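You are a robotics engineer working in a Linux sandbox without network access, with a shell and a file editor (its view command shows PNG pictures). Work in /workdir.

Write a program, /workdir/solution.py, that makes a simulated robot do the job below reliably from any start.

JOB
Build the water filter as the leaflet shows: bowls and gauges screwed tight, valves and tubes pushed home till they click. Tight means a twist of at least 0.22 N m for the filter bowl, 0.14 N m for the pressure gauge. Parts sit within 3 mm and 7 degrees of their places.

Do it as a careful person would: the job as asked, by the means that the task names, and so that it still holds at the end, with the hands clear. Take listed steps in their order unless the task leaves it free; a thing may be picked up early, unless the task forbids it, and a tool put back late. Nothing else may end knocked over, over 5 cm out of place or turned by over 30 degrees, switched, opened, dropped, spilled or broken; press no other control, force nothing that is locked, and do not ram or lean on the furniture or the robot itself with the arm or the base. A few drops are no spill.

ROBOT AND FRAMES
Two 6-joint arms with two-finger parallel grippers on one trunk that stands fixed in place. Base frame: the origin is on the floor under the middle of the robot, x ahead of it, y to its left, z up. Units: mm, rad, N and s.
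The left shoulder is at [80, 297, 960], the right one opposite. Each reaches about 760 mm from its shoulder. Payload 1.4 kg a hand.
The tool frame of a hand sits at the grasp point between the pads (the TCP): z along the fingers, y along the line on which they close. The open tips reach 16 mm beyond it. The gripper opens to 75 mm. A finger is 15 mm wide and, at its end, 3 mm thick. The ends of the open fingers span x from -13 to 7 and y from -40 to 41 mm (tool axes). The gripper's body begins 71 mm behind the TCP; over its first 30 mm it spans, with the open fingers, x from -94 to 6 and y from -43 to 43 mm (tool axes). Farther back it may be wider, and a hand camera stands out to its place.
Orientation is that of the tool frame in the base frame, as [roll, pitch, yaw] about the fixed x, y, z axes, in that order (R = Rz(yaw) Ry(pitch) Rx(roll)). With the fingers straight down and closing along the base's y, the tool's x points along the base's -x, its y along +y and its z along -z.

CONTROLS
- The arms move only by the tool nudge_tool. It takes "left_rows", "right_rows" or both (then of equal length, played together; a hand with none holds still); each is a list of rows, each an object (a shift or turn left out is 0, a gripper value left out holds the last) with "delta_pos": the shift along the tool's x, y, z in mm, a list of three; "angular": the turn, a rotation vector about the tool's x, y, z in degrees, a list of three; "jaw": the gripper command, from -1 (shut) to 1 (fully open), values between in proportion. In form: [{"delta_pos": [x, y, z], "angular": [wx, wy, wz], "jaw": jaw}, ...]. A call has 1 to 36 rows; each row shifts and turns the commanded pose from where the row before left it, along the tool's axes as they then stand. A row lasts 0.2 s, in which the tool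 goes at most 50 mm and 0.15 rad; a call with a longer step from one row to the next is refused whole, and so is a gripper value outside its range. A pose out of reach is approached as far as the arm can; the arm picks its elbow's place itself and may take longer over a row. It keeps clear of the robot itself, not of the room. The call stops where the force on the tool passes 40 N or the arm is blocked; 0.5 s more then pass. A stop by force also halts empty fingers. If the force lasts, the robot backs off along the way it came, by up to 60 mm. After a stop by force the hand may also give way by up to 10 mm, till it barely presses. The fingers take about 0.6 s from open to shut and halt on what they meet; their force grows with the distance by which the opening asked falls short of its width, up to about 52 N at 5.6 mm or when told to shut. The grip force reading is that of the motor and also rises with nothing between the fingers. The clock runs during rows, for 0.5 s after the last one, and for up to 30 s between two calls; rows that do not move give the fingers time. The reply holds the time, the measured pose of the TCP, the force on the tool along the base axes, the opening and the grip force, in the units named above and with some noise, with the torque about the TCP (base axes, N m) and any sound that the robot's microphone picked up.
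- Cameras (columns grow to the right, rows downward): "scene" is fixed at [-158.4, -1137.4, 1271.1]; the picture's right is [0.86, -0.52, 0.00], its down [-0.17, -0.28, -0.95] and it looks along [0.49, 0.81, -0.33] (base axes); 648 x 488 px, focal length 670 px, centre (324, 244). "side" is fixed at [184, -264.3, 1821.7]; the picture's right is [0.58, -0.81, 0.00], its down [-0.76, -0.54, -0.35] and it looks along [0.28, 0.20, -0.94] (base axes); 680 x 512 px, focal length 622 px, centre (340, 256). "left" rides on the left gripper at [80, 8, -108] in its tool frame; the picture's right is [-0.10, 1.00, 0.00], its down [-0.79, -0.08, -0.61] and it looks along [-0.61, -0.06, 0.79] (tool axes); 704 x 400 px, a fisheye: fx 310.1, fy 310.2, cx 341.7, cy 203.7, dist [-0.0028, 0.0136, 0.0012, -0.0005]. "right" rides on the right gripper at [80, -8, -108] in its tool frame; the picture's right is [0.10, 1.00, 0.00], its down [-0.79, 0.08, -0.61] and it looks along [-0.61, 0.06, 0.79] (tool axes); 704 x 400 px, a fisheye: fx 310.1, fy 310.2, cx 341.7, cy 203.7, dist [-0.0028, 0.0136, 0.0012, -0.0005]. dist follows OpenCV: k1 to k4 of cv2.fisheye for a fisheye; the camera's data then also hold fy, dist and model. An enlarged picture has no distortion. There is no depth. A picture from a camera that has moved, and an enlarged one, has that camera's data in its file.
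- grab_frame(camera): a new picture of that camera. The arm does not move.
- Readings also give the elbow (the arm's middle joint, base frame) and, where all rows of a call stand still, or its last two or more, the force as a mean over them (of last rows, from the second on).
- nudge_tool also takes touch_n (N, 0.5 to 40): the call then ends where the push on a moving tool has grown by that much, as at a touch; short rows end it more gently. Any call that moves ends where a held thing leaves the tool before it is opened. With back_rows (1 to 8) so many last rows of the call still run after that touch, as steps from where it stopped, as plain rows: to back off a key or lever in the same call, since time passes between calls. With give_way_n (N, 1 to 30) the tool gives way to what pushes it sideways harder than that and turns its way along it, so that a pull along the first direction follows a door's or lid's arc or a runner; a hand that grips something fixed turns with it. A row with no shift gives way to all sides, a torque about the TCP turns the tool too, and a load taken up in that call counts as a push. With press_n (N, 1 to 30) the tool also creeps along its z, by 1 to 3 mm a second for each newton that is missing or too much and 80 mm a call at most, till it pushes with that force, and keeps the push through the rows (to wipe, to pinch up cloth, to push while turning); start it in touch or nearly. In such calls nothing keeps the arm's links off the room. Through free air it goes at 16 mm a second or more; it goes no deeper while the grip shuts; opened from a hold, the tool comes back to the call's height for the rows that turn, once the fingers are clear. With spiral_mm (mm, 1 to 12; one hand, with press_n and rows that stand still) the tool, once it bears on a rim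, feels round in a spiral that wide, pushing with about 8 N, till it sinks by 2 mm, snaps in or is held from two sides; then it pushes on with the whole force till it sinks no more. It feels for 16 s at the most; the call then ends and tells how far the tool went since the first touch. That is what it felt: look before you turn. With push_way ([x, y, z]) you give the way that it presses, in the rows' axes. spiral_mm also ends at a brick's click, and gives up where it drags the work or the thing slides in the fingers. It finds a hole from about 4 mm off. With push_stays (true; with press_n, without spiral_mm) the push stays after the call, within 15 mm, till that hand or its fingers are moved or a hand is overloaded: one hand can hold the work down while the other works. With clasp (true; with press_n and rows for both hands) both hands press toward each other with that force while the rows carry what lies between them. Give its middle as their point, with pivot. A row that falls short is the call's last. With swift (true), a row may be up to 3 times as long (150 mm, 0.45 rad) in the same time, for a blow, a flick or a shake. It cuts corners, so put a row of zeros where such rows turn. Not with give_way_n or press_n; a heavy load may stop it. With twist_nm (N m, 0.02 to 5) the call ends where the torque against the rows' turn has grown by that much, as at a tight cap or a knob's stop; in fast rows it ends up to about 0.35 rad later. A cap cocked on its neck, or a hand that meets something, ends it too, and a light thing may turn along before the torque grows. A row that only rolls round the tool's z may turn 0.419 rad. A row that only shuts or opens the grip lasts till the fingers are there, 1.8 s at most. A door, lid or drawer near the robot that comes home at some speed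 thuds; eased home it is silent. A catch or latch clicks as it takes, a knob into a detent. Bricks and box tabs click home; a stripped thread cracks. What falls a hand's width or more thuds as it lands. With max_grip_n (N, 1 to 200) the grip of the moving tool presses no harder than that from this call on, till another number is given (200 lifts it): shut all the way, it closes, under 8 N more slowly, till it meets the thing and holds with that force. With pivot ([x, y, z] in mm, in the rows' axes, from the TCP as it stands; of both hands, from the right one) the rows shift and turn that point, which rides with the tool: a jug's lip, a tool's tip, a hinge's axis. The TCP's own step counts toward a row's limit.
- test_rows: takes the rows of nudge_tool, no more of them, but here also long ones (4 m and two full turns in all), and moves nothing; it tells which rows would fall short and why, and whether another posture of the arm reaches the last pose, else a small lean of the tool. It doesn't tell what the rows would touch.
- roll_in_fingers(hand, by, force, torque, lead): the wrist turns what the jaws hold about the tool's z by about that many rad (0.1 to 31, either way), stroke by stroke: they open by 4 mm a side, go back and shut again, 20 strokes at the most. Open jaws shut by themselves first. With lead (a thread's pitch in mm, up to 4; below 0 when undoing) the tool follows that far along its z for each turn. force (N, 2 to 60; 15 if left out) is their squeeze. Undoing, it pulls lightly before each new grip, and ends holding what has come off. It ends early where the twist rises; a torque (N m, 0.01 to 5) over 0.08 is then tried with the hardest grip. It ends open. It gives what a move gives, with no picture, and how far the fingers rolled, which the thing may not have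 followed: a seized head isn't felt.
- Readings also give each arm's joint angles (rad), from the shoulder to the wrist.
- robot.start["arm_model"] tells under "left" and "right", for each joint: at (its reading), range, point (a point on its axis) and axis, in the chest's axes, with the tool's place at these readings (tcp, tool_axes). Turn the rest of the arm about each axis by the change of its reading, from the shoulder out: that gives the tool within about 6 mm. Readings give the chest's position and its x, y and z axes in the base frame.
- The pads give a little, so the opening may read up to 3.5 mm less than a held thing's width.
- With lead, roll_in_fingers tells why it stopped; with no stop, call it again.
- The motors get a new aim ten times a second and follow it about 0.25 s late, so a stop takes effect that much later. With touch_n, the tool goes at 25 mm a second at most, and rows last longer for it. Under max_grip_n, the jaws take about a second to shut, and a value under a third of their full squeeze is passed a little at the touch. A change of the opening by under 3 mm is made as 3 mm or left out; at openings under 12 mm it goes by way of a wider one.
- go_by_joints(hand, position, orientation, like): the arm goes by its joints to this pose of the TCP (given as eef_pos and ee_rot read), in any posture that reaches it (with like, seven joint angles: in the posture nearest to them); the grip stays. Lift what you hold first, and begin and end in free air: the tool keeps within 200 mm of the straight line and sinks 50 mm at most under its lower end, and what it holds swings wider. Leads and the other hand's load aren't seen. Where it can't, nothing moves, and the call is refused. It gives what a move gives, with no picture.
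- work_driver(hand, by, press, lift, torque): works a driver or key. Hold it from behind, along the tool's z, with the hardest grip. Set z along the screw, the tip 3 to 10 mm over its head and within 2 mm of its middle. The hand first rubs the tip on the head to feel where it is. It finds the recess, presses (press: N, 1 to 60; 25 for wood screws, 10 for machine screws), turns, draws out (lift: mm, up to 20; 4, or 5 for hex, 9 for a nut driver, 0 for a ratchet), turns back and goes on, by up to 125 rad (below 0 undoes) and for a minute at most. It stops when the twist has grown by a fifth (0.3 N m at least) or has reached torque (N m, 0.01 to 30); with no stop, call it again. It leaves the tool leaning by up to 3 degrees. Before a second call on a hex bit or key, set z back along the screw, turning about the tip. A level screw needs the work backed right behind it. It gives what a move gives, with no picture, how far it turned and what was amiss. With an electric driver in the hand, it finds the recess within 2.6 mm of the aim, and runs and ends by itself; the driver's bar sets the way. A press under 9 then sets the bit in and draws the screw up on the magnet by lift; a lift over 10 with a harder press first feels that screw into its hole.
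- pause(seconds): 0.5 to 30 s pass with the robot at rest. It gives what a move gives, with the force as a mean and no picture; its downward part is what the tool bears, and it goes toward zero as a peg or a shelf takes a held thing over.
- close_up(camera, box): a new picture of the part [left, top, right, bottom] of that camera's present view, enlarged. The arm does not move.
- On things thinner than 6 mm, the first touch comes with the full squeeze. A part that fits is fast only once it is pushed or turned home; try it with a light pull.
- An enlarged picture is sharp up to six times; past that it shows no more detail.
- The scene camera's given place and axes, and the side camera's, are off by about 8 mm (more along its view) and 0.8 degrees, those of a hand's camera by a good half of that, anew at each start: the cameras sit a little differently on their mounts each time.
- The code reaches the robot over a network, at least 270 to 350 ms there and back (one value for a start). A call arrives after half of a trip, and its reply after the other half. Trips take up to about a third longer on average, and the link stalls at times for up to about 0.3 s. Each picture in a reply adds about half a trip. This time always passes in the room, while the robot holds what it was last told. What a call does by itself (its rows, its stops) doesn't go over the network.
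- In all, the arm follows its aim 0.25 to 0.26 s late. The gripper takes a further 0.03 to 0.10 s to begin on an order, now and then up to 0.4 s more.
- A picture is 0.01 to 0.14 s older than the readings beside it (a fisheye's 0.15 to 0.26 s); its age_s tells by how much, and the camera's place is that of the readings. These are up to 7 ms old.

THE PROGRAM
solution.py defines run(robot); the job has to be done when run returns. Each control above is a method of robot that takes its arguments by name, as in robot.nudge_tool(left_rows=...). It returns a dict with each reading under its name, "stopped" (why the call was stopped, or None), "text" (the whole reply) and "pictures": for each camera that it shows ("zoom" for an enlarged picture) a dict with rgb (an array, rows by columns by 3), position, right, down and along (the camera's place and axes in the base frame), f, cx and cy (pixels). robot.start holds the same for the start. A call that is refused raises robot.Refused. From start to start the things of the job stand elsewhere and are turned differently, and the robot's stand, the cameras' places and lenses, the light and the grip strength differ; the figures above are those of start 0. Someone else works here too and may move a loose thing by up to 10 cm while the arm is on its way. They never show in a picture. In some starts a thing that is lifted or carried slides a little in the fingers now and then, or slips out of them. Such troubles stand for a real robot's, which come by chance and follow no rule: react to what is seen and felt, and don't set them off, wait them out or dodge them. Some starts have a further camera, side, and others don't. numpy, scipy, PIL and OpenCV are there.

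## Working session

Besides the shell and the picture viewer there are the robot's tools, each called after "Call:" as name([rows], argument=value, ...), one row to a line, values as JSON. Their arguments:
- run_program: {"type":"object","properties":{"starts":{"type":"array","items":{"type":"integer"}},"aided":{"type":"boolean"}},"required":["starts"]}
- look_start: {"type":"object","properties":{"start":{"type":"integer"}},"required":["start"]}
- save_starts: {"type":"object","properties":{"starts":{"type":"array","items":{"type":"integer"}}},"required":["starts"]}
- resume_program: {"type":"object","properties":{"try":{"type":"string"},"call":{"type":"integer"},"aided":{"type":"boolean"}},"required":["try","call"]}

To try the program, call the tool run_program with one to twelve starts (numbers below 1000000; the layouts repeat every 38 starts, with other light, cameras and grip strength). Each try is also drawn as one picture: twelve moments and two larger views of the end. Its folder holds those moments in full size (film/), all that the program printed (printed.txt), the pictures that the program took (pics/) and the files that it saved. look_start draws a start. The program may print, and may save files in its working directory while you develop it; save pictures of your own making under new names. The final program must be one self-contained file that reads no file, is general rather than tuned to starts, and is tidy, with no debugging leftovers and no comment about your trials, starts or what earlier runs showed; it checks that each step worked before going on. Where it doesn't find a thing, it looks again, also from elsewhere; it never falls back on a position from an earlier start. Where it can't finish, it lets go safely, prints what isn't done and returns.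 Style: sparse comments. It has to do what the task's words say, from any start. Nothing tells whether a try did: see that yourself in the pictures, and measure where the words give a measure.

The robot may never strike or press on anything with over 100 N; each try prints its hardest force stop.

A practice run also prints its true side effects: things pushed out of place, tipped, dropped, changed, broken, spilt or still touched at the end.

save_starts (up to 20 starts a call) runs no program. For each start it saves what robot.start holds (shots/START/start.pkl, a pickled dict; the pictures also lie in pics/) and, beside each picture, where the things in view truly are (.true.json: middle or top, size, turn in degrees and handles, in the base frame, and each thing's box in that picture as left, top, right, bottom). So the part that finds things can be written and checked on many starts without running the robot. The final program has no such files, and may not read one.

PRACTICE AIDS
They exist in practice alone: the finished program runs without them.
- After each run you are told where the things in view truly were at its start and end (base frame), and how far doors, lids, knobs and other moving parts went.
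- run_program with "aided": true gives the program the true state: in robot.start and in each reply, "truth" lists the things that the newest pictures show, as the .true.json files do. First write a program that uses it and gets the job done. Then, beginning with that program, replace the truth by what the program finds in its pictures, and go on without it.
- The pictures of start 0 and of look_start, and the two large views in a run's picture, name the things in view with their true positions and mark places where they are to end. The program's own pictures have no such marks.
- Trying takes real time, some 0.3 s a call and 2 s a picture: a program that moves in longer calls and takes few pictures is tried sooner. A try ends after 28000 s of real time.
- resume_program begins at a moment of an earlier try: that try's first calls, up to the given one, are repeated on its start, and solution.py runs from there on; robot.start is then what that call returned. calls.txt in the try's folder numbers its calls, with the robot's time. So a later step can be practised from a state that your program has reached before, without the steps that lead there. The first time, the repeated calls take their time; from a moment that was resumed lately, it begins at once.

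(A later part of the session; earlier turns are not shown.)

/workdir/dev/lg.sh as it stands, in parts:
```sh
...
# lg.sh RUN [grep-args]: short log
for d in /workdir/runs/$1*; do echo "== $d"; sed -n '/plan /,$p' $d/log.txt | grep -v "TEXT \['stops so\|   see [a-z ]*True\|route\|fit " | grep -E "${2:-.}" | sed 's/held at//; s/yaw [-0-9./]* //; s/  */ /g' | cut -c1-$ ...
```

Call:
run_program(starts=[38,39,40,41,42,44,45,46], aided=true)

```text
start 38: the program ran to its end; ended at 2338 s after 1041 calls; force stops 0; side effects: none; picture: runs/046_start38/film.png
truly, at the start (base frame, mm): bowl gasket middle [415.0, 73.0, 755.0], turned -90.0 degrees; sediment cartridge middle [530.0, 405.0, 782.0], turned 81.0 degrees; bowl gasket middle [415.0, -15.0, 755.0], turned -90.0 degrees; carbon cartridge middle [364.0, 328.0, 782.0], turned 160.0 degrees; bowl gasket middle [415.0, -103.0, 755.0], turned -90.0 degrees; polishing cartridge middle [474.0, 238.0, 782.0], turned -152.0 degrees; filter bowl middle [761.0, -331.0, 767.0], turned 51.0 degrees; filter bowl middle [372.0, -457.0, 767.0], turned 25.0 degrees; filter bowl middle [429.0, -338.0, 767.0], turned -175.0 degrees; pressure gauge middle [401.0, 182.0, 757.0], turned 7.0 degrees; inlet valve middle [576.0, 281.0, 751.0], turned -152.0 degrees; inlet tube middle [492.0, -380.0, 781.0], turned -90.0 degrees; pressure gauge middle [632.0, 356.0, 757.0], turned 103.0 degrees; outlet valve middle [481.0, -471.0, 751.0], turned 135.0 degrees; outlet tube middle [548.0, -380.0, 781.0], turned -90.0 degrees
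truly, at the end (base frame, mm): bowl gasket middle [573.0, 66.0, 773.0], turned -14.0 degrees; sediment cartridge middle [530.0, 405.0, 782.0], turned 81.0 degrees; bowl gasket middle [415.0, -15.0, 755.0], turned -90.0 degrees; carbon cartridge middle [364.0, 328.0, 782.0], turned 160.0 degrees; bowl gasket middle [573.0, -95.0, 773.0], turned -150.0 degrees; polishing cartridge middle [474.0, 238.0, 782.0], turned -152.0 degrees; filter bowl middle [761.0, -331.0, 767.0], turned 51.0 degrees; filter bowl middle [372.0, -457.0, 767.0], turned 25.0 degrees; filter bowl middle [429.0, -338.0, 767.0], turned -175.0 degrees; pressure gauge middle [401.0, 182.0, 757.0], turned 7.0 degrees; inlet valve middle [576.0, 281.0, 751.0], turned -152.0 degrees; inlet tube middle [492.0, -380.0, 781.0], turned -90.0 degrees; pressure gauge middle [632.0, 356.0, 757.0], turned 103.0 degrees; outlet valve middle [481.0, -471.0, 751.0], turned 135.0 degrees; outlet tube middle [548.0, -380.0, 781.0], turned -90.0 degrees
Trying again: the gasket is not as it was.
Trying again: no gasket can be taken.
Trying again: no gasket can be taken.
Trying again: no gasket can be taken.
Trying again: no gasket can be taken.
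Trying again: no gasket can be taken.
Trying again: no gasket can be taken.
Trying again: no gasket can be taken.
Not fitted: gasket, sediment cartridge, carbon cartridge, polishing cartridge, bowl, bowl, bowl, gauge, gauge, inlet valve, outlet valve, inlet tube, outlet tube.

start 39: the program ran to its end; ended at 1846 s after 931 calls; force stops 1, the hardest at 42 N; side effects: none; picture: runs/046_start39/film.png
truly, at the start (base frame, mm): bowl gasket middle [415.0, 173.0, 755.0], turned -90.0 degrees; sediment cartridge middle [430.0, 405.0, 782.0], turned 173.0 degrees; bowl gasket middle [415.0, 85.0, 755.0], turned -90.0 degrees; carbon cartridge middle [368.0, 260.0, 782.0], turned -136.0 degrees; bowl gasket middle [415.0, -3.0, 755.0], turned -90.0 degrees; polishing cartridge middle [519.0, 492.0, 782.0], turned -70.0 degrees; filter bowl middle [368.0, -351.0, 767.0], turned 0.0 degrees; filter bowl middle [441.0, -165.0, 767.0], turned -39.0 degrees; filter bowl middle [691.0, -197.0, 767.0], turned 144.0 degrees; pressure gauge middle [446.0, 270.0, 757.0], turned 8.0 degrees; inlet valve middle [371.0, 490.0, 751.0], turned -59.0 degrees; inlet tube middle [492.0, -280.0, 781.0], turned -90.0 degrees; pressure gauge middle [567.0, 399.0, 757.0], turned 127.0 degrees; outlet valve middle [489.0, -42.0, 751.0], turned -2.0 degrees; outlet tube middle [548.0, -280.0, 781.0], turned -90.0 degrees
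truly, at the end (base frame, mm): bowl gasket middle [573.0, 165.0, 773.0], turned -15.0 degrees; sediment cartridge middle [430.0, 405.0, 782.0], turned 173.0 degrees; bowl gasket middle [415.0, 85.0, 755.0], turned -90.0 degrees; carbon cartridge middle [368.0, 260.0, 782.0], turned -136.0 degrees; bowl gasket middle [573.0, 6.0, 773.0], turned -163.0 degrees; polishing cartridge middle [519.0, 492.0, 782.0], turned -70.0 degrees; filter bowl middle [368.0, -351.0, 767.0], turned 0.0 degrees; filter bowl middle [441.0, -165.0, 767.0], turned -39.0 degrees; filter bowl middle [691.0, -197.0, 767.0], turned 144.0 degrees; pressure gauge middle [446.0, 270.0, 757.0], turned 8.0 degrees; inlet valve middle [371.0, 490.0, 751.0], turned -59.0 degrees; inlet tube middle [492.0, -280.0, 781.0], turned -90.0 degrees; pressure gauge middle [567.0, 399.0, 757.0], turned 127.0 degrees; outlet valve middle [489.0, -42.0, 751.0], turned -2.0 degrees; outlet tube middle [548.0, -280.0, 781.0], turned -90.0 degrees
Trying again: the gasket is not as it was.
Trying again: the gasket does not come up.
Trying again: the hand is held back.
Trying again: the hand is held back.
Trying again: the gasket slipped out of the fingers.
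Trying again: no gasket can be taken.
Trying again: no gasket can be taken.
Trying again: no gasket can be taken.
Trying again: no gasket can be taken.
Trying again: no gasket can be taken.
Not fitted: gasket, sediment cartridge, carbon cartridge, polishing cartridge, bowl, bowl, bowl, gauge, gauge, inlet valve, outlet valve, inlet tube, outlet tube.

start 40: the program ran to its end; ended at 2250 s after 973 calls; force stops 0; side effects: none; picture: runs/046_start40/film.png
truly, at the start (base frame, mm): bowl gasket middle [365.0, 123.0, 755.0], turned -90.0 degrees; sediment cartridge middle [658.0, 301.0, 782.0], turned 30.0 degrees; bowl gasket middle [365.0, 35.0, 755.0], turned -90.0 degrees; carbon cartridge middle [500.0, 386.0, 782.0], turned -176.0 degrees; bowl gasket middle [365.0, -53.0, 755.0], turned -90.0 degrees; polishing cartridge middle [377.0, 223.0, 782.0], turned -150.0 degrees; filter bowl middle [351.0, -217.0, 767.0], turned 61.0 degrees; filter bowl middle [393.0, -431.0, 767.0], turned -105.0 degrees; filter bowl middle [632.0, -299.0, 767.0], turned -82.0 degrees; pressure gauge middle [578.0, 433.0, 757.0], turned 112.0 degrees; inlet valve middle [316.0, 227.0, 751.0], turned -9.0 degrees; inlet tube middle [442.0, -330.0, 781.0], turned -90.0 degrees; pressure gauge middle [550.0, 298.0, 757.0], turned 110.0 degrees; outlet valve middle [328.0, -411.0, 751.0], turned 19.0 degrees; outlet tube middle [498.0, -330.0, 781.0], turned -90.0 degrees
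truly, at the end (base frame, mm): bowl gasket middle [523.0, 115.0, 773.0], turned -120.0 degrees; sediment cartridge middle [658.0, 301.0, 782.0], turned 30.0 degrees; bowl gasket middle [365.0, 35.0, 755.0], turned -90.0 degrees; carbon cartridge middle [500.0, 386.0, 782.0], turned -176.0 degrees; bowl gasket middle [523.0, -45.0, 773.0], turned -165.0 degrees; polishing cartridge middle [377.0, 223.0, 782.0], turned -150.0 degrees; filter bowl middle [351.0, -217.0, 767.0], turned 61.0 degrees; filter bowl middle [393.0, -431.0, 767.0], turned -105.0 degrees; filter bowl middle [632.0, -299.0, 767.0], turned -82.0 degrees; pressure gauge middle [578.0, 433.0, 757.0], turned 112.0 degrees; inlet valve middle [316.0, 227.0, 751.0], turned -9.0 degrees; inlet tube middle [442.0, -330.0, 781.0], turned -90.0 degrees; pressure gauge middle [550.0, 298.0, 757.0], turned 110.0 degrees; outlet valve middle [328.0, -411.0, 751.0], turned 19.0 degrees; outlet tube middle [498.0, -330.0, 781.0], turned -90.0 degrees
Trying again: the gasket is not as it was.
Trying again: no gasket can be taken.
Trying again: no gasket can be taken.
Trying again: no gasket can be taken.
Trying again: no gasket can be taken.
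Trying again: no gasket can be taken.
Trying again: no gasket can be taken.
Trying again: no gasket can be taken.
Not fitted: gasket, sediment cartridge, carbon cartridge, polishing cartridge, bowl, bowl, bowl, gauge, gauge, inlet valve, outlet valve, inlet tube, outlet tube.

start 41: the program ran to its end; ended at 1987 s after 985 calls; force stops 0; side effects: none; picture: runs/046_start41/film.png
truly, at the start (base frame, mm): bowl gasket middle [365.0, 73.0, 755.0], turned -90.0 degrees; sediment cartridge middle [477.0, 387.0, 782.0], turned -14.0 degrees; bowl gasket middle [365.0, -15.0, 755.0], turned -90.0 degrees; carbon cartridge middle [409.0, 202.0, 782.0], turned -73.0 degrees; bowl gasket middle [365.0, -103.0, 755.0], turned -90.0 degrees; polishing cartridge middle [301.0, 312.0, 782.0], turned 3.0 degrees; filter bowl middle [361.0, -469.0, 767.0], turned 143.0 degrees; filter bowl middle [324.0, -341.0, 767.0], turned -166.0 degrees; filter bowl middle [539.0, -248.0, 767.0], turned 163.0 degrees; pressure gauge middle [551.0, 189.0, 757.0], turned -168.0 degrees; inlet valve middle [327.0, 213.0, 751.0], turned -163.0 degrees; inlet tube middle [442.0, -380.0, 781.0], turned -90.0 degrees; pressure gauge middle [356.0, 412.0, 757.0], turned 0.0 degrees; outlet valve middle [370.0, -205.0, 751.0], turned -128.0 degrees; outlet tube middle [498.0, -380.0, 781.0], turned -90.0 degrees
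truly, at the end (base frame, mm): 
Trying again: the gasket is not as it was.
Trying again: the arm met something on its way.
Trying again: the gasket is not as it was.
Trying again: no gasket can be taken.
Trying again: no gasket can be taken.
Trying again: no gasket can be taken.
Trying again: the gasket is not as it was.
Trying again: the gasket is not as it was.
Trying again: no gasket can be taken.
Not fitted: gasket, sediment cartridge, carbon cartridge, polishing cartridge, bowl, bowl, bowl, gauge, gauge, inlet valve, outlet valve, inlet tube, outlet tube.

start 42: the program ran to its end; ended at 2375 s after 1082 calls; force stops 0; side effects: none; picture: runs/046_start42/film.png
truly, at the start (base frame, mm): bowl gasket middle [365.0, -27.0, 755.0], turned -90.0 degrees; sediment cartridge middle [496.0, 327.0, 782.0], turned -36.0 degrees; bowl gasket middle [365.0, -115.0, 755.0], turned -90.0 degrees; carbon cartridge middle [438.0, 226.0, 782.0], turned 125.0 degrees; bowl gasket middle [365.0, -203.0, 755.0], turned -90.0 degrees; polishing cartridge middle [572.0, 187.0, 782.0], turned -152.0 degrees; filter bowl middle [303.0, -347.0, 767.0], turned 29.0 degrees; filter bowl middle [706.0, -436.0, 767.0], turned -85.0 degrees; filter bowl middle [547.0, -388.0, 767.0], turned 15.0 degrees; pressure gauge middle [479.0, 121.0, 757.0], turned 8.0 degrees; inlet valve middle [354.0, 76.0, 751.0], turned -114.0 degrees; inlet tube middle [442.0, -480.0, 781.0], turned -90.0 degrees; pressure gauge middle [307.0, 192.0, 757.0], turned -63.0 degrees; outlet valve middle [431.0, -313.0, 751.0], turned 22.0 degrees; outlet tube middle [498.0, -480.0, 781.0], turned -90.0 degrees
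truly, at the end (base frame, mm): bowl gasket middle [523.0, -35.0, 773.0], turned -165.0 degrees; sediment cartridge middle [496.0, 327.0, 782.0], turned -36.0 degrees; bowl gasket middle [365.0, -115.0, 755.0], turned -90.0 degrees; carbon cartridge middle [438.0, 226.0, 782.0], turned 125.0 degrees; bowl gasket middle [523.0, -195.0, 773.0], turned -75.0 degrees; polishing cartridge middle [572.0, 187.0, 782.0], turned -152.0 degrees; filter bowl middle [303.0, -347.0, 767.0], turned 29.0 degrees; filter bowl middle [706.0, -436.0, 767.0], turned -85.0 degrees; filter bowl middle [547.0, -388.0, 767.0], turned 15.0 degrees; pressure gauge middle [479.0, 121.0, 757.0], turned 8.0 degrees; inlet valve middle [354.0, 76.0, 751.0], turned -114.0 degrees; inlet tube middle [442.0, -480.0, 781.0], turned -90.0 degrees; pressure gauge middle [307.0, 192.0, 757.0], turned -63.0 degrees; outlet valve middle [431.0, -313.0, 751.0], turned 22.0 degrees; outlet tube middle [498.0, -480.0, 781.0], turned -90.0 degrees
Trying again: the gasket is not as it was.
Trying again: no gasket can be taken.
Trying again: the gasket is not as it was.
Trying again: no gasket can be taken.
Trying again: no gasket can be taken.
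Trying again: no gasket can be taken.
Trying again: no gasket can be taken.
Trying again: no gasket can be taken.
Not fitted: gasket, sediment cartridge, carbon cartridge, polishing cartridge, bowl, bowl, bowl, gauge, gauge, inlet valve, outlet valve, inlet tube, outlet tube.

start 44: the program ran to its end; ended at 3829 s after 1836 calls; force stops 1, the hardest at 40 N; side effects: none; picture: runs/046_start44/film.png
truly, at the start (base frame, mm): bowl gasket middle [415.0, -27.0, 755.0], turned -90.0 degrees; sediment cartridge middle [694.0, 180.0, 782.0], turned -81.0 degrees; bowl gasket middle [415.0, -115.0, 755.0], turned -90.0 degrees; carbon cartridge middle [599.0, 138.0, 782.0], turned 45.0 degrees; bowl gasket middle [415.0, -203.0, 755.0], turned -90.0 degrees; polishing cartridge middle [481.0, -16.0, 782.0], turned 107.0 degrees; filter bowl middle [444.0, -387.0, 767.0], turned 50.0 degrees; filter bowl middle [692.0, -404.0, 767.0], turned -93.0 degrees; filter bowl middle [338.0, -291.0, 767.0], turned 67.0 degrees; pressure gauge middle [490.0, 104.0, 757.0], turned 116.0 degrees; inlet valve middle [537.0, 208.0, 751.0], turned -48.0 degrees; inlet tube middle [492.0, -480.0, 781.0], turned -90.0 degrees; pressure gauge middle [414.0, 172.0, 757.0], turned -76.0 degrees; outlet valve middle [414.0, -526.0, 751.0], turned -138.0 degrees; outlet tube middle [548.0, -480.0, 781.0], turned -90.0 degrees
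truly, at the end (base frame, mm): bowl gasket middle [573.0, -38.0, 785.0], turned -112.0 degrees; sediment cartridge middle [694.0, 180.0, 782.0], turned -81.0 degrees; bowl gasket middle [415.0, -115.0, 755.0], turned -90.0 degrees; carbon cartridge middle [599.0, 138.0, 782.0], turned 45.0 degrees; bowl gasket middle [573.0, -195.0, 773.0], turned 90.0 degrees; polishing cartridge middle [481.0, -16.0, 782.0], turned 107.0 degrees; filter bowl middle [444.0, -387.0, 767.0], turned 50.0 degrees; filter bowl middle [692.0, -404.0, 767.0], turned -93.0 degrees; filter bowl middle [338.0, -291.0, 767.0], turned 67.0 degrees; pressure gauge middle [490.0, 104.0, 757.0], turned 116.0 degrees; inlet valve middle [537.0, 208.0, 751.0], turned -48.0 degrees; inlet tube middle [492.0, -480.0, 781.0], turned -90.0 degrees; pressure gauge middle [414.0, 172.0, 757.0], turned -76.0 degrees; outlet valve middle [414.0, -526.0, 751.0], turned -138.0 degrees; outlet tube middle [548.0, -480.0, 781.0], turned -90.0 degrees
Trying again: the hand is held back.
Trying again: the gasket is not as it was.
Trying again: the gasket is not as it was.
Trying again: the gasket is not as it was.
Trying again: the gasket is not as it was.
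Trying again: no gasket can be taken.
Trying again: the gasket is not as it was.
Trying again: no gasket can be taken.
Trying again: the gasket is not as it was.
Trying again: no gasket can be taken.
Trying again: the gasket is not as it was.
Trying again: no gasket can be taken.
Trying again: the gasket is not as it was.
Trying again: no gasket can be taken.
Trying again: the gasket is not as it was.
Trying again: no gasket can be taken.
Not fitted: gasket, gasket, sediment cartridge, carbon cartridge, polishing cartridge, bowl, bowl, bowl, gauge, gauge, inlet valve, outlet valve, inlet tube, outlet tube.

start 45: the program ran to its end; ended at 2487 s after 1123 calls; force stops 0; side effects: none; picture: runs/046_start45/film.png
truly, at the start (base frame, mm): bowl gasket middle [415.0, -27.0, 755.0], turned -90.0 degrees; sediment cartridge middle [410.0, 288.0, 782.0], turned 60.0 degrees; bowl gasket middle [415.0, -115.0, 755.0], turned -90.0 degrees; carbon cartridge middle [524.0, 335.0, 782.0], turned -158.0 degrees; bowl gasket middle [415.0, -203.0, 755.0], turned -90.0 degrees; polishing cartridge middle [490.0, 143.0, 782.0], turned -36.0 degrees; filter bowl middle [552.0, -557.0, 767.0], turned 136.0 degrees; filter bowl middle [733.0, -458.0, 767.0], turned -7.0 degrees; filter bowl middle [409.0, -325.0, 767.0], turned -119.0 degrees; pressure gauge middle [664.0, 250.0, 757.0], turned 129.0 degrees; inlet valve middle [424.0, 55.0, 751.0], turned -126.0 degrees; inlet tube middle [492.0, -480.0, 781.0], turned -90.0 degrees; pressure gauge middle [323.0, 221.0, 757.0], turned -59.0 degrees; outlet valve middle [394.0, -509.0, 751.0], turned -26.0 degrees; outlet tube middle [548.0, -480.0, 781.0], turned -90.0 degrees
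truly, at the end (base frame, mm): bowl gasket middle [573.0, -34.0, 773.0], turned -137.0 degrees; sediment cartridge middle [410.0, 288.0, 782.0], turned 60.0 degrees; bowl gasket middle [415.0, -115.0, 755.0], turned -90.0 degrees; carbon cartridge middle [524.0, 335.0, 782.0], turned -158.0 degrees; bowl gasket middle [573.0, -195.0, 773.0], turned -150.0 degrees; polishing cartridge middle [490.0, 143.0, 782.0], turned -36.0 degrees; filter bowl middle [552.0, -557.0, 767.0], turned 136.0 degrees; filter bowl middle [733.0, -458.0, 767.0], turned -7.0 degrees; filter bowl middle [409.0, -325.0, 767.0], turned -119.0 degrees; pressure gauge middle [664.0, 250.0, 757.0], turned 129.0 degrees; inlet valve middle [424.0, 55.0, 751.0], turned -126.0 degrees; inlet tube middle [492.0, -480.0, 781.0], turned -90.0 degrees; pressure gauge middle [323.0, 221.0, 757.0], turned -59.0 degrees; outlet valve middle [394.0, -509.0, 751.0], turned -26.0 degrees; outlet tube middle [548.0, -480.0, 781.0], turned -90.0 degrees
Trying again: the gasket is not as it was.
Trying again: no gasket can be taken.
Trying again: no gasket can be taken.
Trying again: no gasket can be taken.
Trying again: no gasket can be taken.
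Trying again: the gasket is not as it was.
Trying again: no gasket can be taken.
Trying again: no gasket can be taken.
Not fitted: gasket, sediment cartridge, carbon cartridge, polishing cartridge, bowl, bowl, bowl, gauge, gauge, inlet valve, outlet valve, inlet tube, outlet tube.

start 46: the program ran to its end; ended at 2434 s after 1120 calls; force stops 0; side effects: none; picture: runs/046_start46/film.png
truly, at the start (base frame, mm): bowl gasket middle [415.0, -27.0, 755.0], turned -90.0 degrees; sediment cartridge middle [749.0, 152.0, 782.0], turned -134.0 degrees; bowl gasket middle [415.0, -115.0, 755.0], turned -90.0 degrees; carbon cartridge middle [486.0, -98.0, 782.0], turned 34.0 degrees; bowl gasket middle [415.0, -203.0, 755.0], turned -90.0 degrees; polishing cartridge middle [403.0, 251.0, 782.0], turned -63.0 degrees; filter bowl middle [376.0, -311.0, 767.0], turned 5.0 degrees; filter bowl middle [500.0, -366.0, 767.0], turned 68.0 degrees; filter bowl middle [647.0, -377.0, 767.0], turned -10.0 degrees; pressure gauge middle [451.0, 47.0, 757.0], turned 174.0 degrees; inlet valve middle [326.0, 223.0, 751.0], turned 114.0 degrees; inlet tube middle [492.0, -480.0, 781.0], turned -90.0 degrees; pressure gauge middle [544.0, 333.0, 757.0], turned 116.0 degrees; outlet valve middle [379.0, -486.0, 751.0], turned 87.0 degrees; outlet tube middle [548.0, -480.0, 781.0], turned -90.0 degrees; leaflet middle [754.0, -115.0, 873.0], turned -90.0 degrees
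truly, at the end (base frame, mm): bowl gasket middle [574.0, -35.0, 773.0], turned -179.0 degrees; sediment cartridge middle [749.0, 152.0, 782.0], turned -134.0 degrees; bowl gasket middle [415.0, -115.0, 755.0], turned -90.0 degrees; carbon cartridge middle [486.0, -98.0, 782.0], turned 34.0 degrees; bowl gasket middle [573.0, -195.0, 773.0], turned -164.0 degrees; polishing cartridge middle [403.0, 251.0, 782.0], turned -63.0 degrees; filter bowl middle [376.0, -311.0, 767.0], turned 5.0 degrees; filter bowl middle [500.0, -366.0, 767.0], turned 68.0 degrees; filter bowl middle [647.0, -377.0, 767.0], turned -10.0 degrees; pressure gauge middle [451.0, 47.0, 757.0], turned 174.0 degrees; inlet valve middle [326.0, 223.0, 751.0], turned 114.0 degrees; inlet tube middle [492.0, -480.0, 781.0], turned -90.0 degrees; pressure gauge middle [544.0, 333.0, 757.0], turned 116.0 degrees; outlet valve middle [379.0, -486.0, 751.0], turned 87.0 degrees; outlet tube middle [548.0, -480.0, 781.0], turned -90.0 degrees
Trying again: the gasket is not as it was.
Trying again: no gasket can be taken.
Trying again: no gasket can be taken.
Trying again: no gasket can be taken.
Trying again: no gasket can be taken.
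Trying again: no gasket can be taken.
Trying again: no gasket can be taken.
Trying again: no gasket can be taken.
Not fitted: gasket, sediment cartridge, carbon cartridge, polishing cartridge, bowl, bowl, bowl, gauge, gauge, inlet valve, outlet valve, inlet tube, outlet tube.
```

```bash
cd /workdir; for s in 38 40; do echo == $s; grep -v "TEXT" runs/046_start$s/log.txt | sed 's/  */ /g' | cut -c1-170 | sed -n '/surveyed/,$p' | head -48; done
```

```text
== 38
[ 76 142s] surveyed; lost []
[ 76 143s] plan gasket at [-149. 89. 15.] c16.4 left h3 t25 270>345 seat 1.0s
[ 80 151s] see gasket False 
[ 80 151s] see gauge True (array([-162.6, 196.7, 14.6]), 'err [ 1.4 -0.3 -0.9] yaw 40/7.0 tilt 0.9/0')
[ 80 151s] see gasket True (array([-148.8, 87.7, 14.8]), 'err [ 1.2 -0.3 -0.2] yaw -9/-90.0 tilt 0.3/0')
[ 84 158s] see gasket True (array([-147.7, 87.1, 14.8]), 'err [ 2.3 -0.9 -0.2] yaw 38/-90.0 tilt 0.5/0')
[ 85 159s] see gasket True (array([-147.7, 87. , 14.8]), 'err [ 2.3 -1. -0.2] yaw 38/-90.0 tilt 0.6/0')
[ 90 166s] grip F [ 2.5 -1.7 2.4] M [ 0.02 0.1 -0.02] gap 32.6 grip 4.5
[ 91 169s] route 3 0.2s
[ 95 178s] see_held 0.0 held at [ 6.3 80.8 71.8] lean [ 1. -0.1] err [ 1.3 -1.2 -1.2] yaw -7/-15.0 tilt 1.0/1
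[ 95 178s] see_held 0.0 held at [ 6.3 80.8 71.8] lean [ 1. -0.1] err [ 1.3 -1.2 -1.2] yaw -7/-15.0 tilt 1.0/1
[ 98 186s] see_held 0.9850746268656716 held at [ 8.4 81.8 53. ] lean [-0.3 -0. ] err [ 0.4 -0.2 -1. ] yaw -174/-15.0 tilt 0.3/0
[ 106 196s] hover 8 calls tol 0.8 left [ 0.7 -0.2 0. ] el 1.07
[ 107 198s] lower to 12.0 got [-1.3 0.5 14. ] F [-3.5 2.8 1.7] M [-0.04 -0.03 0.02] gap 55.4 grip 9.0
[ 110 203s] see_held 0.9439252336448598 held at [ 8.2 79.9 42. ] lean [ 0.1 -0.5] err [ 1.2 -0.1 -1. ] yaw -79/-15.0 tilt 0.5/1
[ 110 203s] entered gasket 18 calls
[ 111 205s] lower to 7.0 got [-0.4 -0.2 10.9] F [-9.3 4.7 1.7] M [ 0. -0.08 0.02] gap 55.4 grip 8.8
[ 116 212s] check gasket True [0. 0. 0. 0. 0. 0.] TRUE [ 8. 81. 33.] yaw -14.0 tilt 0 want [ 8.5 80. 33. ]
[ 116 213s] plan gasket at [-149. 1. 15.] c16.7 right h3 t30 90>15 seat 1.2s
[ 120 225s] see gasket True (array([-149.9, -87.3, 14.8]), 'err [ 0.1 0.7 -0.2] yaw 64/-90.0 tilt 0.3/0')
[ 120 225s] see gasket False 
[ 124 232s] see gasket True (array([-149.9, 0.4, 15.7]), 'err [0.1 0.4 0.7] yaw -56/-90.0 tilt 0.4/0')
[ 126 235s] see gasket False 
[ 126 235s] TROUBLE Trouble the gasket is not as it was
[ 235 453s] plan gasket at [-150. -87. 15.] c16.3 right h3 t20 90>30 seat 0.8s
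[ 238 458s] see gasket True (array([-149.5, -88.1, 15.2]), 'err [ 0.5 -0.1 0.2] yaw 59/-90.0 tilt 0.3/0')
[ 241 464s] see gasket True (array([-150.5, -87.3, 15. ]), 'err [-0.5 0.7 0. ] yaw -68/-90.0 tilt 0.4/0')
[ 242 465s] see gasket True (array([-150.5, -87.3, 15. ]), 'err [-0.5 0.7 -0. ] yaw -73/-90.0 tilt 0.5/0')
[ 248 473s] grip F [2.3 1.3 0.8] M [-0.01 0.06 0.06] gap 31.4 grip 5.0
[ 249 475s] route 3 0.3s
[ 252 483s] see_held 0.0 held at [ 6.8 -77.2 75.1] lean [ 0.2 -0.1] err [ 1.8 0.8 -1.9] yaw -31/-150.0 tilt 0.2/0
[ 252 483s] see_held 0.0 held at [ 6.8 -77.2 75.1] lean [ 0.2 -0.1] err [ 1.8 0.8 -1.9] yaw -31/-150.0 tilt 0.2/0
[ 255 489s] see_held 0.9787234042553191 held at [ 7.7 -79. 57.1] lean [-0.3 0.2] err [ 0.7 0. -0.9] yaw 145/-150.0 tilt 0.3/0
[ 262 497s] hover 7 calls tol 0.8 left [-0. -0.4 -1. ] el 0.98
[ 263 498s] lower to 12.0 got [-0.6 0.2 12.6] F [-6.9 -2.1 0.3] M [ 0. -0.01 0.02] gap 55.5 grip 8.0
[ 266 502s] see_held 0.9607843137254902 held at [ 8.1 -79.9 38.6] lean [-0.8 -0.9] err [ 1. 0.1 -0.4] yaw -134/-150.0 tilt 1.2/1
[ 266 502s] entered gasket 16 calls
[ 267 504s] lower to 7.0 got [ 0.4 0.8 12. ] F [2.5 1.7 1.5] M [ 0.01 -0.02 -0.01] gap 55.5 grip 8.0
[ 271 510s] check gasket True [0. 0. 0. 0. 0. 0.] TRUE [ 8. -80. 33.] yaw -150.0 tilt 0 want [ 8.5 -80. 33. ]
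[ 378 721s] TROUBLE Trouble no gasket can be taken
[ 487 927s] TROUBLE Trouble no gasket can be taken
[ 596 1134s] TROUBLE Trouble no gasket can be taken
[ 704 1360s] TROUBLE Trouble no gasket can be taken
[ 768 1484s] see outlet tube True (array([ -17. , -364. , 41.6]), 'err [-0. 1. 0.6] yaw 30/-90.0 tilt 0.2/0')
[ 781 1509s] see inlet tube True (array([ -73. , -365.8, 41.3]), 'err [-0. -0.8 0.3] yaw -133/-90.0 tilt 0.1/0')
[ 816 1571s] TROUBLE Trouble no gasket can be taken
[ 881 1687s] see inlet tube True (array([ -70. , -374.2, 41.3]), 'err [ 3. -9.2 0.3] yaw 26/-90.0 tilt 0.5/0')
[ 928 1778s] TROUBLE Trouble no gasket can be taken
== 40
[ 72 136s] surveyed; lost []
[ 72 137s] plan gasket at [-149. 88. 15.] c3.5 left h3 t0 270>240 seat 1.0s
[ 75 145s] see gasket False 
[ 75 145s] see inlet valve True (array([-195.7, 191.3, 9.3]), 'err [-3.6 0.9 2.4] yaw -99/-9.0 tilt 90.0/90')
[ 75 146s] see polishing cartridge True (array([-139.3, 187.2, 45.1]), 'err [-1.3 -0.8 3.1] yaw -13/-150.0 tilt 0.4/0')
[ 75 146s] see gasket True (array([-150. , 88. , 15.2]), 'err [-0. -0. 0.2] yaw 8/-90.0 tilt 0.1/0')
[ 77 150s] see gasket True (array([-149.1, 87.6, 15. ]), 'err [ 0.9 -0.4 0. ] yaw 41/-90.0 tilt 0.4/0')
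[ 79 153s] see gasket True (array([-149.1, 87.6, 14.9]), 'err [ 0.9 -0.4 -0.1] yaw 34/-90.0 tilt 0.6/0')
[ 83 159s] grip F [0. 0.1 2.8] M [-0.02 0.02 0. ] gap 31.9 grip 5.3
[ 84 162s] route 3 0.2s
[ 87 168s] see_held 0.0 held at [ 7.6 79.7 76.3] lean [-0. -0.] err [-0.4 -0.3 -1.7] yaw -124/-119.0 tilt 0.0/1
[ 87 168s] see_held 0.0 held at [ 7.6 79.7 76.3] lean [-0. -0.] err [-0.4 -0.3 -1.7] yaw -124/-119.0 tilt 0.0/1
[ 89 172s] see_held 0.9798657718120806 held at [ 8.9 78.9 54.6] lean [0.2 1.3] err [-0.1 -0. -1.4] yaw 82/-120.0 tilt 1.3/1
[ 90 174s] hover 1 calls tol 0.8 left [-0.4 0. 1.1] el 1.03
[ 91 175s] lower to 12.0 got [-0.4 0.3 12.3] F [-3.7 2.4 1.3] M [0.06 0.05 0.05] gap 55.5 grip 9.0
[ 93 178s] see_held 0.837037037037037 held at [ 7.2 79.8 41.8] lean [ 0.8 -0.1] err [ 0.3 -0.2 -1.2] yaw -5/-120.0 tilt 0.8/0
[ 93 178s] entered gasket 8 calls
[ 94 180s] lower to 7.0 got [-1.3 -0.1 8.4] F [ 2.4 -1.5 0.3] M [-0.01 0.05 -0.03] gap 55.5 grip 8.9
[ 98 187s] check gasket True [0. 0. 0. 0. 0. 0.] TRUE [ 8. 80. 33.] yaw -120.0 tilt 0 want [ 8.5 80. 33. ]
[ 98 188s] plan gasket at [-149. -0. 15.] c4.2 left h3 t20 270>315 seat 1.3s
[ 101 193s] see gasket True (array([-150.3, -88.2, 15.2]), 'err [-0.3 -0.2 0.2] yaw 53/-90.0 tilt 0.4/0')
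[ 101 194s] see gasket False 
[ 103 197s] see gasket False 
[ 103 197s] TROUBLE Trouble the gasket is not as it was
[ 205 405s] plan gasket at [-150. -88. 15.] c4.2 right h3 t20 90>15 seat 1.2s
[ 209 416s] see bowl True (array([-163.8, -254.2, 26.8]), 'err [ 0.6 -1.4 -0.2] yaw 63/61.0 tilt 89.6/91')
[ 209 416s] see gasket True (array([-149.7, -88.6, 15.1]), 'err [ 0.3 -0.6 0.1] yaw 30/-90.0 tilt 0.4/0')
[ 213 421s] see gasket True (array([-149.9, -87.9, 15.4]), 'err [0.1 0.1 0.4] yaw -41/-90.0 tilt 0.6/0')
[ 214 423s] see gasket True (array([-149.9, -87.9, 15.3]), 'err [0.1 0.1 0.3] yaw -54/-90.0 tilt 0.7/0')
[ 222 433s] grip F [-0.5 -0.5 2.8] M [-0.05 0.04 0. ] gap 31.6 grip 5.1
[ 223 435s] route 3 0.5s
[ 226 445s] see_held 0.0 held at [ 7.5 -79.4 75.1] lean [ 0.1 -0.2] err [ 0.5 -0.4 -1.9] yaw -69/-165.0 tilt 0.2/0
[ 226 445s] see_held 0.0 held at [ 7.5 -79.4 75.1] lean [ 0.1 -0.2] err [ 0.5 -0.4 -1.9] yaw -69/-165.0 tilt 0.2/0
[ 229 451s] see_held 0.9929577464788732 held at [ 11. -79. 55.8] lean [-0. -0.] err [ 1. -0. -1.2] yaw -135/-165.0 tilt 0.0/0
[ 237 462s] hover 8 calls tol 0.8 left [ 0.2 -0.6 -0.6] el 1.02
[ 238 463s] lower to 12.0 got [-0.1 -0.6 13.1] F [0. 1. 1.7] M [0. 0.05 0.04] gap 55.5 grip 9.7
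[ 240 466s] see_held 0.9368421052631579 held at [ 8.2 -80.4 40.3] lean [6.3 1.8] err [ 0.5 -0.3 -0.7] yaw 16/-165.0 tilt 6.5/6
[ 240 466s] entered gasket 16 calls
[ 241 468s] lower to 7.0 got [ 0.4 0.1 11. ] F [-8.8 -5.3 0.9] M [ 0.01 -0.03 0.02] gap 55.5 grip 9.3
[ 245 474s] check gasket True [0. 0. 0. 0. 0. 0.] TRUE [ 8. -80. 33.] yaw -165.0 tilt 0 want [ 8.5 -80. 33. ]
[ 346 659s] TROUBLE Trouble no gasket can be taken
[ 448 865s] TROUBLE Trouble no gasket can be taken
[ 554 1065s] TROUBLE Trouble no gasket can be taken
[ 658 1277s] TROUBLE Trouble no gasket can be taken
[ 761 1481s] TROUBLE Trouble no gasket can be taken
[ 864 1669s] TROUBLE Trouble no gasket can be taken
[ 871 1682s] see inlet tube True (array([ -72.4, -364.3, 41.2]), 'err [0.6 0.7 0.2] yaw 42/-90.0 tilt 0.3/0')
[ 969 1870s] TROUBLE Trouble no gasket can be taken
```

```bash
cd /workdir; for s in 39 41 44; do echo == $s; grep -v "TEXT \['stops so\|see [a-z ]* True\|route" runs/046_start$s/log.txt | sed 's/  */ /g; s/held at//; s/yaw [-0-9./]* //' | cut -c1-150 | sed -n '/surveyed/,$p' | grep -v "no gasket can" | head -60; done
```

```text
== 39
[ 76 141s] surveyed; lost []
[ 76 142s] plan gasket at [-150. 89. 15.] c4.1 left h3 t15 270>345 seat 0.5s
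[ 80 150s] see gasket False 
[ 89 167s] grip F [ 0.3 -0.5 3. ] M [ 0. 0.12 -0.05] gap 34.7 grip 4.6
[ 94 179s] see_held 0.0  [ 8.4 76.8 74.5] lean [0.2 0.2] err [3.4 0.9 0.5] tilt 0.3/0
[ 94 179s] see_held 0.0  [ 8.4 76.8 74.5] lean [0.2 0.2] err [3.4 0.9 0.5] tilt 0.3/0
[ 97 185s] see_held 0.9865771812080537  [ 6.3 77.7 53.1] lean [0.3 0.2] err [ 1.3 -0.3 -0.9] tilt 0.3/0
[ 102 194s] see_held 0.959731543624161  [10.1 79.6 56.2] lean [-0.5 0.4] err [ 1.1 -0.4 -0.8] tilt 0.7/0
[ 111 206s] hover 9 calls tol 0.8 left [-0.1 0.6 -0.4] el 0.95
[ 112 208s] lower to 12.0 got [-0. 0.2 13.3] F [-9.8 2.8 0.6] M [ 0. -0.02 0. ] gap 55.4 grip 8.9
[ 115 214s] see_held 0.9736842105263158  [ 9.3 79.4 45.9] lean [-0.1 0.2] err [ 0.3 -0.6 -1.1] tilt 0.3/1
[ 115 214s] entered gasket 24 calls
[ 116 216s] lower to 7.0 got [-0.2 -0.2 8.6] F [-0.4 1.2 2.1] M [0. 0.09 0. ] gap 55.4 grip 8.3
[ 121 223s] check gasket True [0. 0. 0. 0. 0. 0.] TRUE [ 8. 80. 33.] tilt 0 want [ 8.5 80. 33. ]
[ 121 224s] plan gasket at [-150. 0. 15.] c16.4 left h3 t25 270>0 seat 1.6s
[ 124 230s] see gasket False 
[ 128 236s] see gasket False 
[ 128 236s] TROUBLE Trouble the gasket is not as it was
[ 236 446s] plan gasket at [-150. -88. 15.] c16.7 left h3 t30 270>330 seat 1.0s
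[ 240 454s] see bowl False 
[ 254 474s] grip F [-4. 3.9 1.7] M [-0.03 -0.02 -0.03] gap 35.0 grip 4.3
[ 255 477s] STOP nudge_tool stopped in row 6 (left hand): the held thing left the tool; the commanded pose is now the measured one
[ 258 480s] TROUBLE Trouble the gasket does not come up
[ 271 501s] plan gasket at [-148. -88. 15.] c26.9 left h3 t25 0>0 seat 1.1s
[ 275 511s] see gasket False 
[ 275 511s] see gasket False 
[ 294 529s] TROUBLE Trouble the hand is held back
[ 298 534s] plan gasket at [-148. -88. 15.] c26.7 right h3 t35 0>30 seat 1.2s
[ 302 542s] see gasket False 
[ 310 553s] STOP nudge_tool stopped in row 3 (right hand): the force on the tool passed its limit at 42 N (the readings are from after the stop); the 
[ 310 553s] TROUBLE Trouble the hand is held back
[ 314 558s] plan gasket at [-148. -86. 15.] c27.8 left h3 t20 225>330 seat 1.2s
[ 318 567s] see gasket False 
[ 318 568s] see gasket False 
[ 328 581s] grip F [-5.8 4.4 0.1] M [-0.04 -0.02 0.12] gap 55.8 grip 3.2
[ 335 586s] hover 6 calls tol 1.2 left [-0.4 -0.8 -0. ] el 1.29
[ 337 589s] grip F [ 3.1 -3.3 -2.4] M [-0.03 -0.12 0.1 ] gap 45.6 grip 5.5
[ 338 591s] STOP nudge_tool stopped in row 5 (left hand): the held thing left the tool; the commanded pose is now the measured one
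[ 339 591s] TROUBLE Trouble the gasket slipped out of the fingers
[ 350 611s] plan gasket at [-150. -87. 15.] c27.2 left h3 t30 45>330 seat 1.0s
[ 354 619s] see gasket False 
[ 368 635s] hover 6 calls tol 1.2 left [ 0.9 0.6 -0. ] el 1.33
[ 370 638s] grip F [-4.9 7. 0.2] M [-0.2 -0.15 0.3 ] gap 56.8 grip 2.5
[ 376 644s] grip F [-2.1 2.1 0.9] M [0.04 0.02 0.06] gap 34.3 grip 4.8
[ 380 656s] see_held 0.0  [ 7.8 -83.7 74.4] lean [ 0.2 -0.2] err [-0.2 -1.7 -1.6] tilt 0.3/0
[ 380 656s] see_held 0.0  [ 7.8 -83.7 74.4] lean [ 0.2 -0.2] err [-0.2 -1.7 -1.6] tilt 0.3/0
[ 383 665s] see_held 0.9784172661870504  [ 8.8 -81.9 55. ] lean [0.3 0.1] err [-0.2 0.1 -1. ] tilt 0.4/0
[ 389 672s] hover 6 calls tol 0.8 left [-0.3 0.5 -0.1] el 1.01
[ 390 674s] lower to 12.0 got [ 0.8 0.2 14. ] F [-10. 5.7 1.8] M [ 0.03 -0.03 -0.01] gap 55.4 grip 7.4
[ 393 681s] see_held 0.9903846153846154  [ 11.3 -80.7 45.5] lean [ 7.7 -3.8] err [ 0.7 0.1 -1.6] tilt 8.6/8
[ 399 692s] see_held 0.948905109489051  [ 10.7 -80.2 57.7] lean [-0.9 0. ] err [ 0.7 -0.2 -0.3] tilt 0.9/1
[ 406 701s] hover 7 calls tol 0.8 left [-0.2 -0.7 0.1] el 1.31
[ 407 702s] lower to 12.0 got [-1.1 0.5 13.1] F [-6.5 3.3 1. ] M [-0.05 0.07 0.01] gap 55.4 grip 7.5
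[ 410 706s] see_held 0.9230769230769231  [ 7.8 -79.5 41.2] lean [ 1.3 -1.7] err [ 0.9 0.4 -0.8] tilt 2.2/2
[ 410 706s] entered gasket 32 calls
[ 411 708s] lower to 7.0 got [-1.8 0.2 9.8] F [ 0.6 -0.1 0.9] M [0.02 0.1 0. ] gap 55.4 grip 7.7
[ 416 715s] check gasket True [0. 0. 0. 0. 0. 0.] TRUE [ 8. -79. 33.] tilt 0 want [ 8.5 -80. 33. ]
[ 416 716s] plan gasket at [-151. -88. 42.] c4.4 left h3 t25 0>0 seat 1.4s
[ 931 1675s] LEFT ['gasket', 'sediment cartridge', 'carbon cartridge', 'polishing cartridge', 'bowl', 'bowl', 'bowl', 'gauge', 'gauge', 'inlet valve',
== 41
[ 79 144s] surveyed; lost []
[ 79 148s] plan gasket at [-148. 89. 15.] c4.8 left h3 t0 270>225 seat 3.5s
[ 83 155s] see gasket False 
[ 100 176s] grip F [ 1.1 -1. 0. ] M [0.01 0. 0. ] gap 32.3 grip 4.8
[ 104 186s] see_held 0.0  [ 8.9 77.8 74.6] lean [-0. 0.5] err [-0.1 -4.2 -2.4] tilt 0.5/1
[ 104 187s] see_held 0.0  [ 8.9 77.8 74.6] lean [-0. 0.5] err [-0.1 -4.2 -2.4] tilt 0.5/1
[ 107 194s] see_held 0.9866666666666667  [ 7.7 82.3 51.4] lean [ 0.7 -0. ] err [-0.3 0.3 -0.6] tilt 0.7/1
[ 111 201s] see_held 0.987012987012987  [10.1 76.2 55.9] lean [-0.3 0.4] err [ 0.1 0.2 -1.1] tilt 0.5/1
[ 116 209s] see_held 0.9934640522875817  [ 8.6 78.8 55.3] lean [-0.1 0.5] err [-0.4 -0.2 -0.7] tilt 0.5/1
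[ 126 222s] hover 10 calls tol 0.8 left [-1.7 3.4 -2.3] el 0.79
[ 127 223s] lower to 12.0 got [ 1.1 0.9 17.9] F [-9.7 7.2 1.4] M [-0.07 0.03 -0.06] gap 55.4 grip 8.2
[ 130 229s] see_held 0.9612903225806452  [10.3 78.3 48.2] lean [1.2 0.8] err [ 0.4 0.3 -0.8] tilt 1.5/0
[ 135 237s] see_held 0.9870967741935484  [ 8.3 77.1 53.8] lean [1.3 1. ] err [ 0.4 0.2 -0.2] tilt 1.6/0
[ 145 250s] hover 10 calls tol 0.8 left [-2.7 2.1 -3. ] el 0.74
[ 146 251s] lower to 12.0 got [ 1.5 -0.7 18.2] F [-9.5 5.5 3.4] M [-0.03 0.06 -0.06] gap 55.4 grip 8.1
[ 149 256s] see_held 0.9741379310344828  [ 8.6 79.5 44.8] lean [2.7 0.1] err [-0.3 -0.5 -0.2] tilt 2.7/2
[ 149 256s] entered gasket 47 calls
[ 150 258s] lower to 7.0 got [-0.7 -0.3 11.5] F [ 1.9 -2. 1.2] M [0.02 0.02 0. ] gap 55.4 grip 8.4
[ 155 267s] check gasket True [0. 0. 0. 0. 0. 0.] TRUE [ 8. 80. 33.] tilt 0 want [ 8.5 80. 33. ]
[ 155 267s] plan gasket at [-148. 1. 15.] c4.2 right h3 t20 90>30 seat 0.8s
[ 159 278s] see gasket False 
[ 163 284s] see gasket False 
[ 163 284s] TROUBLE Trouble the gasket is not as it was
[ 248 451s] plan gasket at [-149. -88. 15.] c3.4 right h3 t0 90>285 seat 1.2s
[ 251 457s] see gasket False 
[ 260 470s] grip F [-1.8 -3.1 0.9] M [0.02 0. 0.07] gap 32.3 grip 4.8
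[ 262 478s] STOP nudge_tool stopped in row 21 (right hand): the held thing left the tool; the commanded pose is now the measured one
[ 262 478s] TROUBLE Trouble the arm met something on its way
[ 269 489s] plan gasket at [-156. 13. 3.] c36.0 left h11 t30 270>345 seat 0.9s
[ 273 498s] see gasket False 
[ 277 504s] see gasket False 
[ 277 504s] TROUBLE Trouble the gasket is not as it was
[ 386 703s] plan gasket at [ -96. -131. 3.] c23.6 right h11 t10 15>315 seat 0.6s
[ 398 725s] grip F [-4.3 -1.6 2.6] M [ 0. -0.08 0.05] gap 31.6 grip 5.0
[ 402 736s] see_held 0.0  [ 9.1 -78.1 71.8] lean [-0.3 -0.1] err [ 2.1 -0.1 -1.2] tilt 0.3/180
[ 402 736s] see_held 0.0  [ 9.1 -78.1 71.8] lean [-0.3 -0.1] err [ 2.1 -0.1 -1.2] tilt 0.3/180
[ 408 747s] see_held 0.9864864864864865  [ 7.4 -79.7 52.8] lean [-0.3 -0.1] err [ 0.4 -0.7 -1.2] tilt 0.3/180
[ 415 755s] hover 7 calls tol 0.8 left [ 0.4 -0.2 -0. ] el 0.95
[ 416 757s] lower to 12.0 got [ 0.1 -0.6 14.1] F [1.8 0.7 1.9] M [-0.06 0.04 0.06] gap 54.4 grip 8.0
[ 419 762s] see_held 0.9910714285714286  [ 9.5 -80.1 44. ] lean [ 0.2 -0.2] err [ 0.5 -0.1 -1. ] tilt 0.3/180
[ 419 762s] entered gasket 19 calls
[ 420 764s] lower to 7.0 got [1.2 0.1 8.6] F [-9. -4.5 0.7] M [ 0.03 -0.01 0.01] gap 54.4 grip 7.7
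[ 425 770s] check gasket True [0. 0. 0. 0. 0. 0.] no truth want [ 8.5 -80. 33. ]
[ 775 1446s] plan gasket at [-151. -2. 15.] c16.2 right h3 t20 90>30 seat 1.1s
[ 779 1458s] see gasket False 
[ 783 1465s] see gasket False 
[ 783 1465s] TROUBLE Trouble the gasket is not as it was
[ 808 1507s] see gasket False 
[ 863 1606s] plan gasket at [-157. 14. 3.] c36.1 left h11 t30 270>345 seat 0.7s
[ 867 1615s] see gasket False 
[ 870 1620s] see gasket False 
[ 870 1620s] TROUBLE Trouble the gasket is not as it was
[ 985 1831s] LEFT ['gasket', 'sediment cartridge', 'carbon cartridge', 'polishing cartridge', 'bowl', 'bowl', 'bowl', 'gauge', 'gauge', 'inlet valve',
== 44
[ 81 152s] surveyed; lost []
[ 81 153s] plan gasket at [-149. 88. 15.] c17.0 right h3 t40 75>60 seat 1.3s
[ 84 159s] see gasket False 
[ 98 181s] grip F [-1.4 -0.8 4.4] M [-0.04 0. 0.05] gap 34.3 grip 7.5
[ 102 192s] see_held 0.0  [ 8.3 80.6 75.8] lean [-0.5 0.5] err [ 2.3 0.7 -0.2] tilt 0.7/1
[ 102 193s] see_held 0.0  [ 8.3 80.6 75.8] lean [-0.5 0.5] err [ 2.3 0.7 -0.2] tilt 0.7/1
[ 107 202s] see_held 0.9313725490196079  [ 6.7 80.2 50.4] lean [ 0.5 -0.6] err [ 0.7 0.2 -0.6] tilt 0.8/0
[ 113 212s] see_held 0.9528301886792453  [10.3 78.7 56. ] lean [-0.1 0.1] err [ 0.2 -0.3 -0. ] tilt 0.2/1
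[ 119 220s] hover 6 calls tol 0.8 left [-0.5 0.3 0.6] el 1.33
[ 120 222s] lower to 12.0 got [-0.2 0.9 13.6] F [-7.5 -3.6 4.9] M [-0.06 0.05 -0.03] gap 54.7 grip 9.0
[ 123 226s] see_held 0.95  [ 9.6 80.7 44.1] lean [6.2 7.5] err [ 0.9 0.1 -0.9] tilt 9.8/10
[ 128 236s] see_held 0.974025974025974  [ 7.7 80.2 54.7] lean [0.7 0.3] err [ 0.7 -0.8 -0.3] tilt 0.7/0
[ 133 243s] hover 5 calls tol 0.8 left [0.2 0.6 0.8] el 1.55
[ 134 244s] lower to 12.0 got [-0.3 1. 15.2] F [-8.8 -3.7 4.5] M [-0.08 0. -0.02] gap 54.7 grip 9.2
[ 137 249s] see_held 0.7659574468085106  [11.2 80.1 47.6] lean [2.5 2.2] err [ 0.3 -0.8 -0.4] tilt 3.3/3
[ 141 257s] see_held 0.93  [ 7.9 79.4 54. ] lean [0.6 0.3] err [ 0.9 -1.5 -1. ] tilt 0.7/0
[ 146 264s] hover 5 calls tol 0.8 left [-0.1 0.2 0.2] el 1.61
[ 147 265s] lower to 12.0 got [ 1.2 0.6 14.5] F [-3.2 -1.9 4.3] M [-0.05 -0.01 -0.03] gap 54.7 grip 4.5
[ 150 270s] see_held 0.4691358024691358  [12.2 84.2 48.6] lean [-3.7 -8.6] err [ 1.1 -0.3 1.6] tilt 9.4/11
[ 155 278s] see_held 0.6707317073170732  [ 9.3 80.8 56.9] lean [0.5 0.8] err [ 1.3 -0.1 1.9] tilt 0.9/19
[ 156 280s] see_held 0.7160493827160493  [ 9.3 81. 56.8] lean [0.5 0.7] err [1.4 0.1 1.8] tilt 0.8/19
[ 165 293s] TROUBLE Trouble the hand is held back
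[ 168 299s] STOP nudge_tool stopped in row 6 (right hand): the held thing left the tool; the commanded pose is now the measured one
[ 172 303s] plan gasket at [ 5. 80. 80.] c4.7 right h3 t30 30>45 seat 0.3s
[ 174 306s] see gasket False 
[ 177 311s] see gasket False 
[ 177 311s] TROUBLE Trouble the gasket is not as it was
[ 279 509s] plan gasket at [-149. -87. 15.] c3.8 right h3 t0 90>270 seat 1.1s
[ 282 516s] see gasket False 
[ 291 530s] grip F [-1.8 0.4 3.2] M [ 0.03 0.04 -0.02] gap 32.8 grip 5.8
[ 295 542s] see_held 0.0  [ 6.5 -79.2 74.2] lean [0.5 0.2] err [ 2.5 -0.2 -1.8] tilt 0.5/0
[ 295 542s] see_held 0.0  [ 6.5 -79.2 74.2] lean [0.5 0.2] err [ 2.5 -0.2 -1.8] tilt 0.5/0
[ 301 552s] see_held 1.0  [ 8. -80. 59.] lean [0.4 0.4] err [ 1. 0. -1.] tilt 0.6/0
[ 303 554s] hover 2 calls tol 0.8 left [0.6 0.2 0.2] el 0.83
[ 304 555s] lower to 12.0 got [ 1.2 0.2 15.2] F [-9.2 -0.5 4.3] M [-0.03 0.1 0.03] gap 55.4 grip 9.7
[ 307 559s] see_held 0.896  [ 8.4 -80.6 42.3] lean [2.7 0.2] err [ 0.5 -0.6 -1.7] tilt 2.7/3
[ 307 559s] entered gasket 14 calls
[ 308 560s] lower to 7.0 got [-0.3 -0.6 10.4] F [-9.7 -0.7 1.4] M [0.01 0.04 0. ] gap 55.4 grip 9.3
[ 313 567s] check gasket True [0. 0. 0. 0. 0. 0.] TRUE [ 8. -80. 33.] tilt 0 want [ 8.5 -80. 33. ]
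[ 326 587s] check gasket False [ 0.2 -1.6 11.8 27.1 0.9 0. ] TRUE [ 8. 77. 45.] tilt 27 want [ 8.5 80. 33. ]
[ 326 588s] plan gasket at [ 9. 77. 44.] c14.4 right h3 t25 300>30 seat 0.6s
[ 330 596s] see gauge False 
[ 330 597s] see gasket False 
[ 335 604s] see gasket False 
[ 335 604s] TROUBLE Trouble the gasket is not as it was
[ 437 804s] plan gasket at [-149. 0. 15.] c5.6 right h3 t15 90>15 seat 0.7s
[ 440 810s] see gasket False 
[ 444 814s] see gasket False 
[ 444 814s] TROUBLE Trouble the gasket is not as it was
[ 459 837s] check gasket False [-0.1 -1.1 12.1 27.1 0.7 0. ] TRUE [ 8. 77. 45.] tilt 27 want [ 8.5 80. 33. ]
[ 565 1044s] plan gasket at [ 8. 77. 45.] c15.7 right h3 t25 105>30 seat 0.5s
[ 567 1048s] see gauge False 
[ 567 1048s] see gasket False 
[ 571 1056s] see gasket False 
[ 571 1056s] TROUBLE Trouble the gasket is not as it was
[ 689 1283s] check gasket False [ 0. -1.3 11.6 27. 0.6 -0. ] TRUE [ 8. 77. 45.] tilt 27 want [ 8.5 80. 33. ]
[ 797 1502s] plan gasket at [ 9. 77. 44.] c18.7 right h3 t25 300>30 seat 0.7s
[ 799 1507s] see gauge False 
[ 799 1507s] see gasket False 
[ 805 1516s] see gasket False 
```

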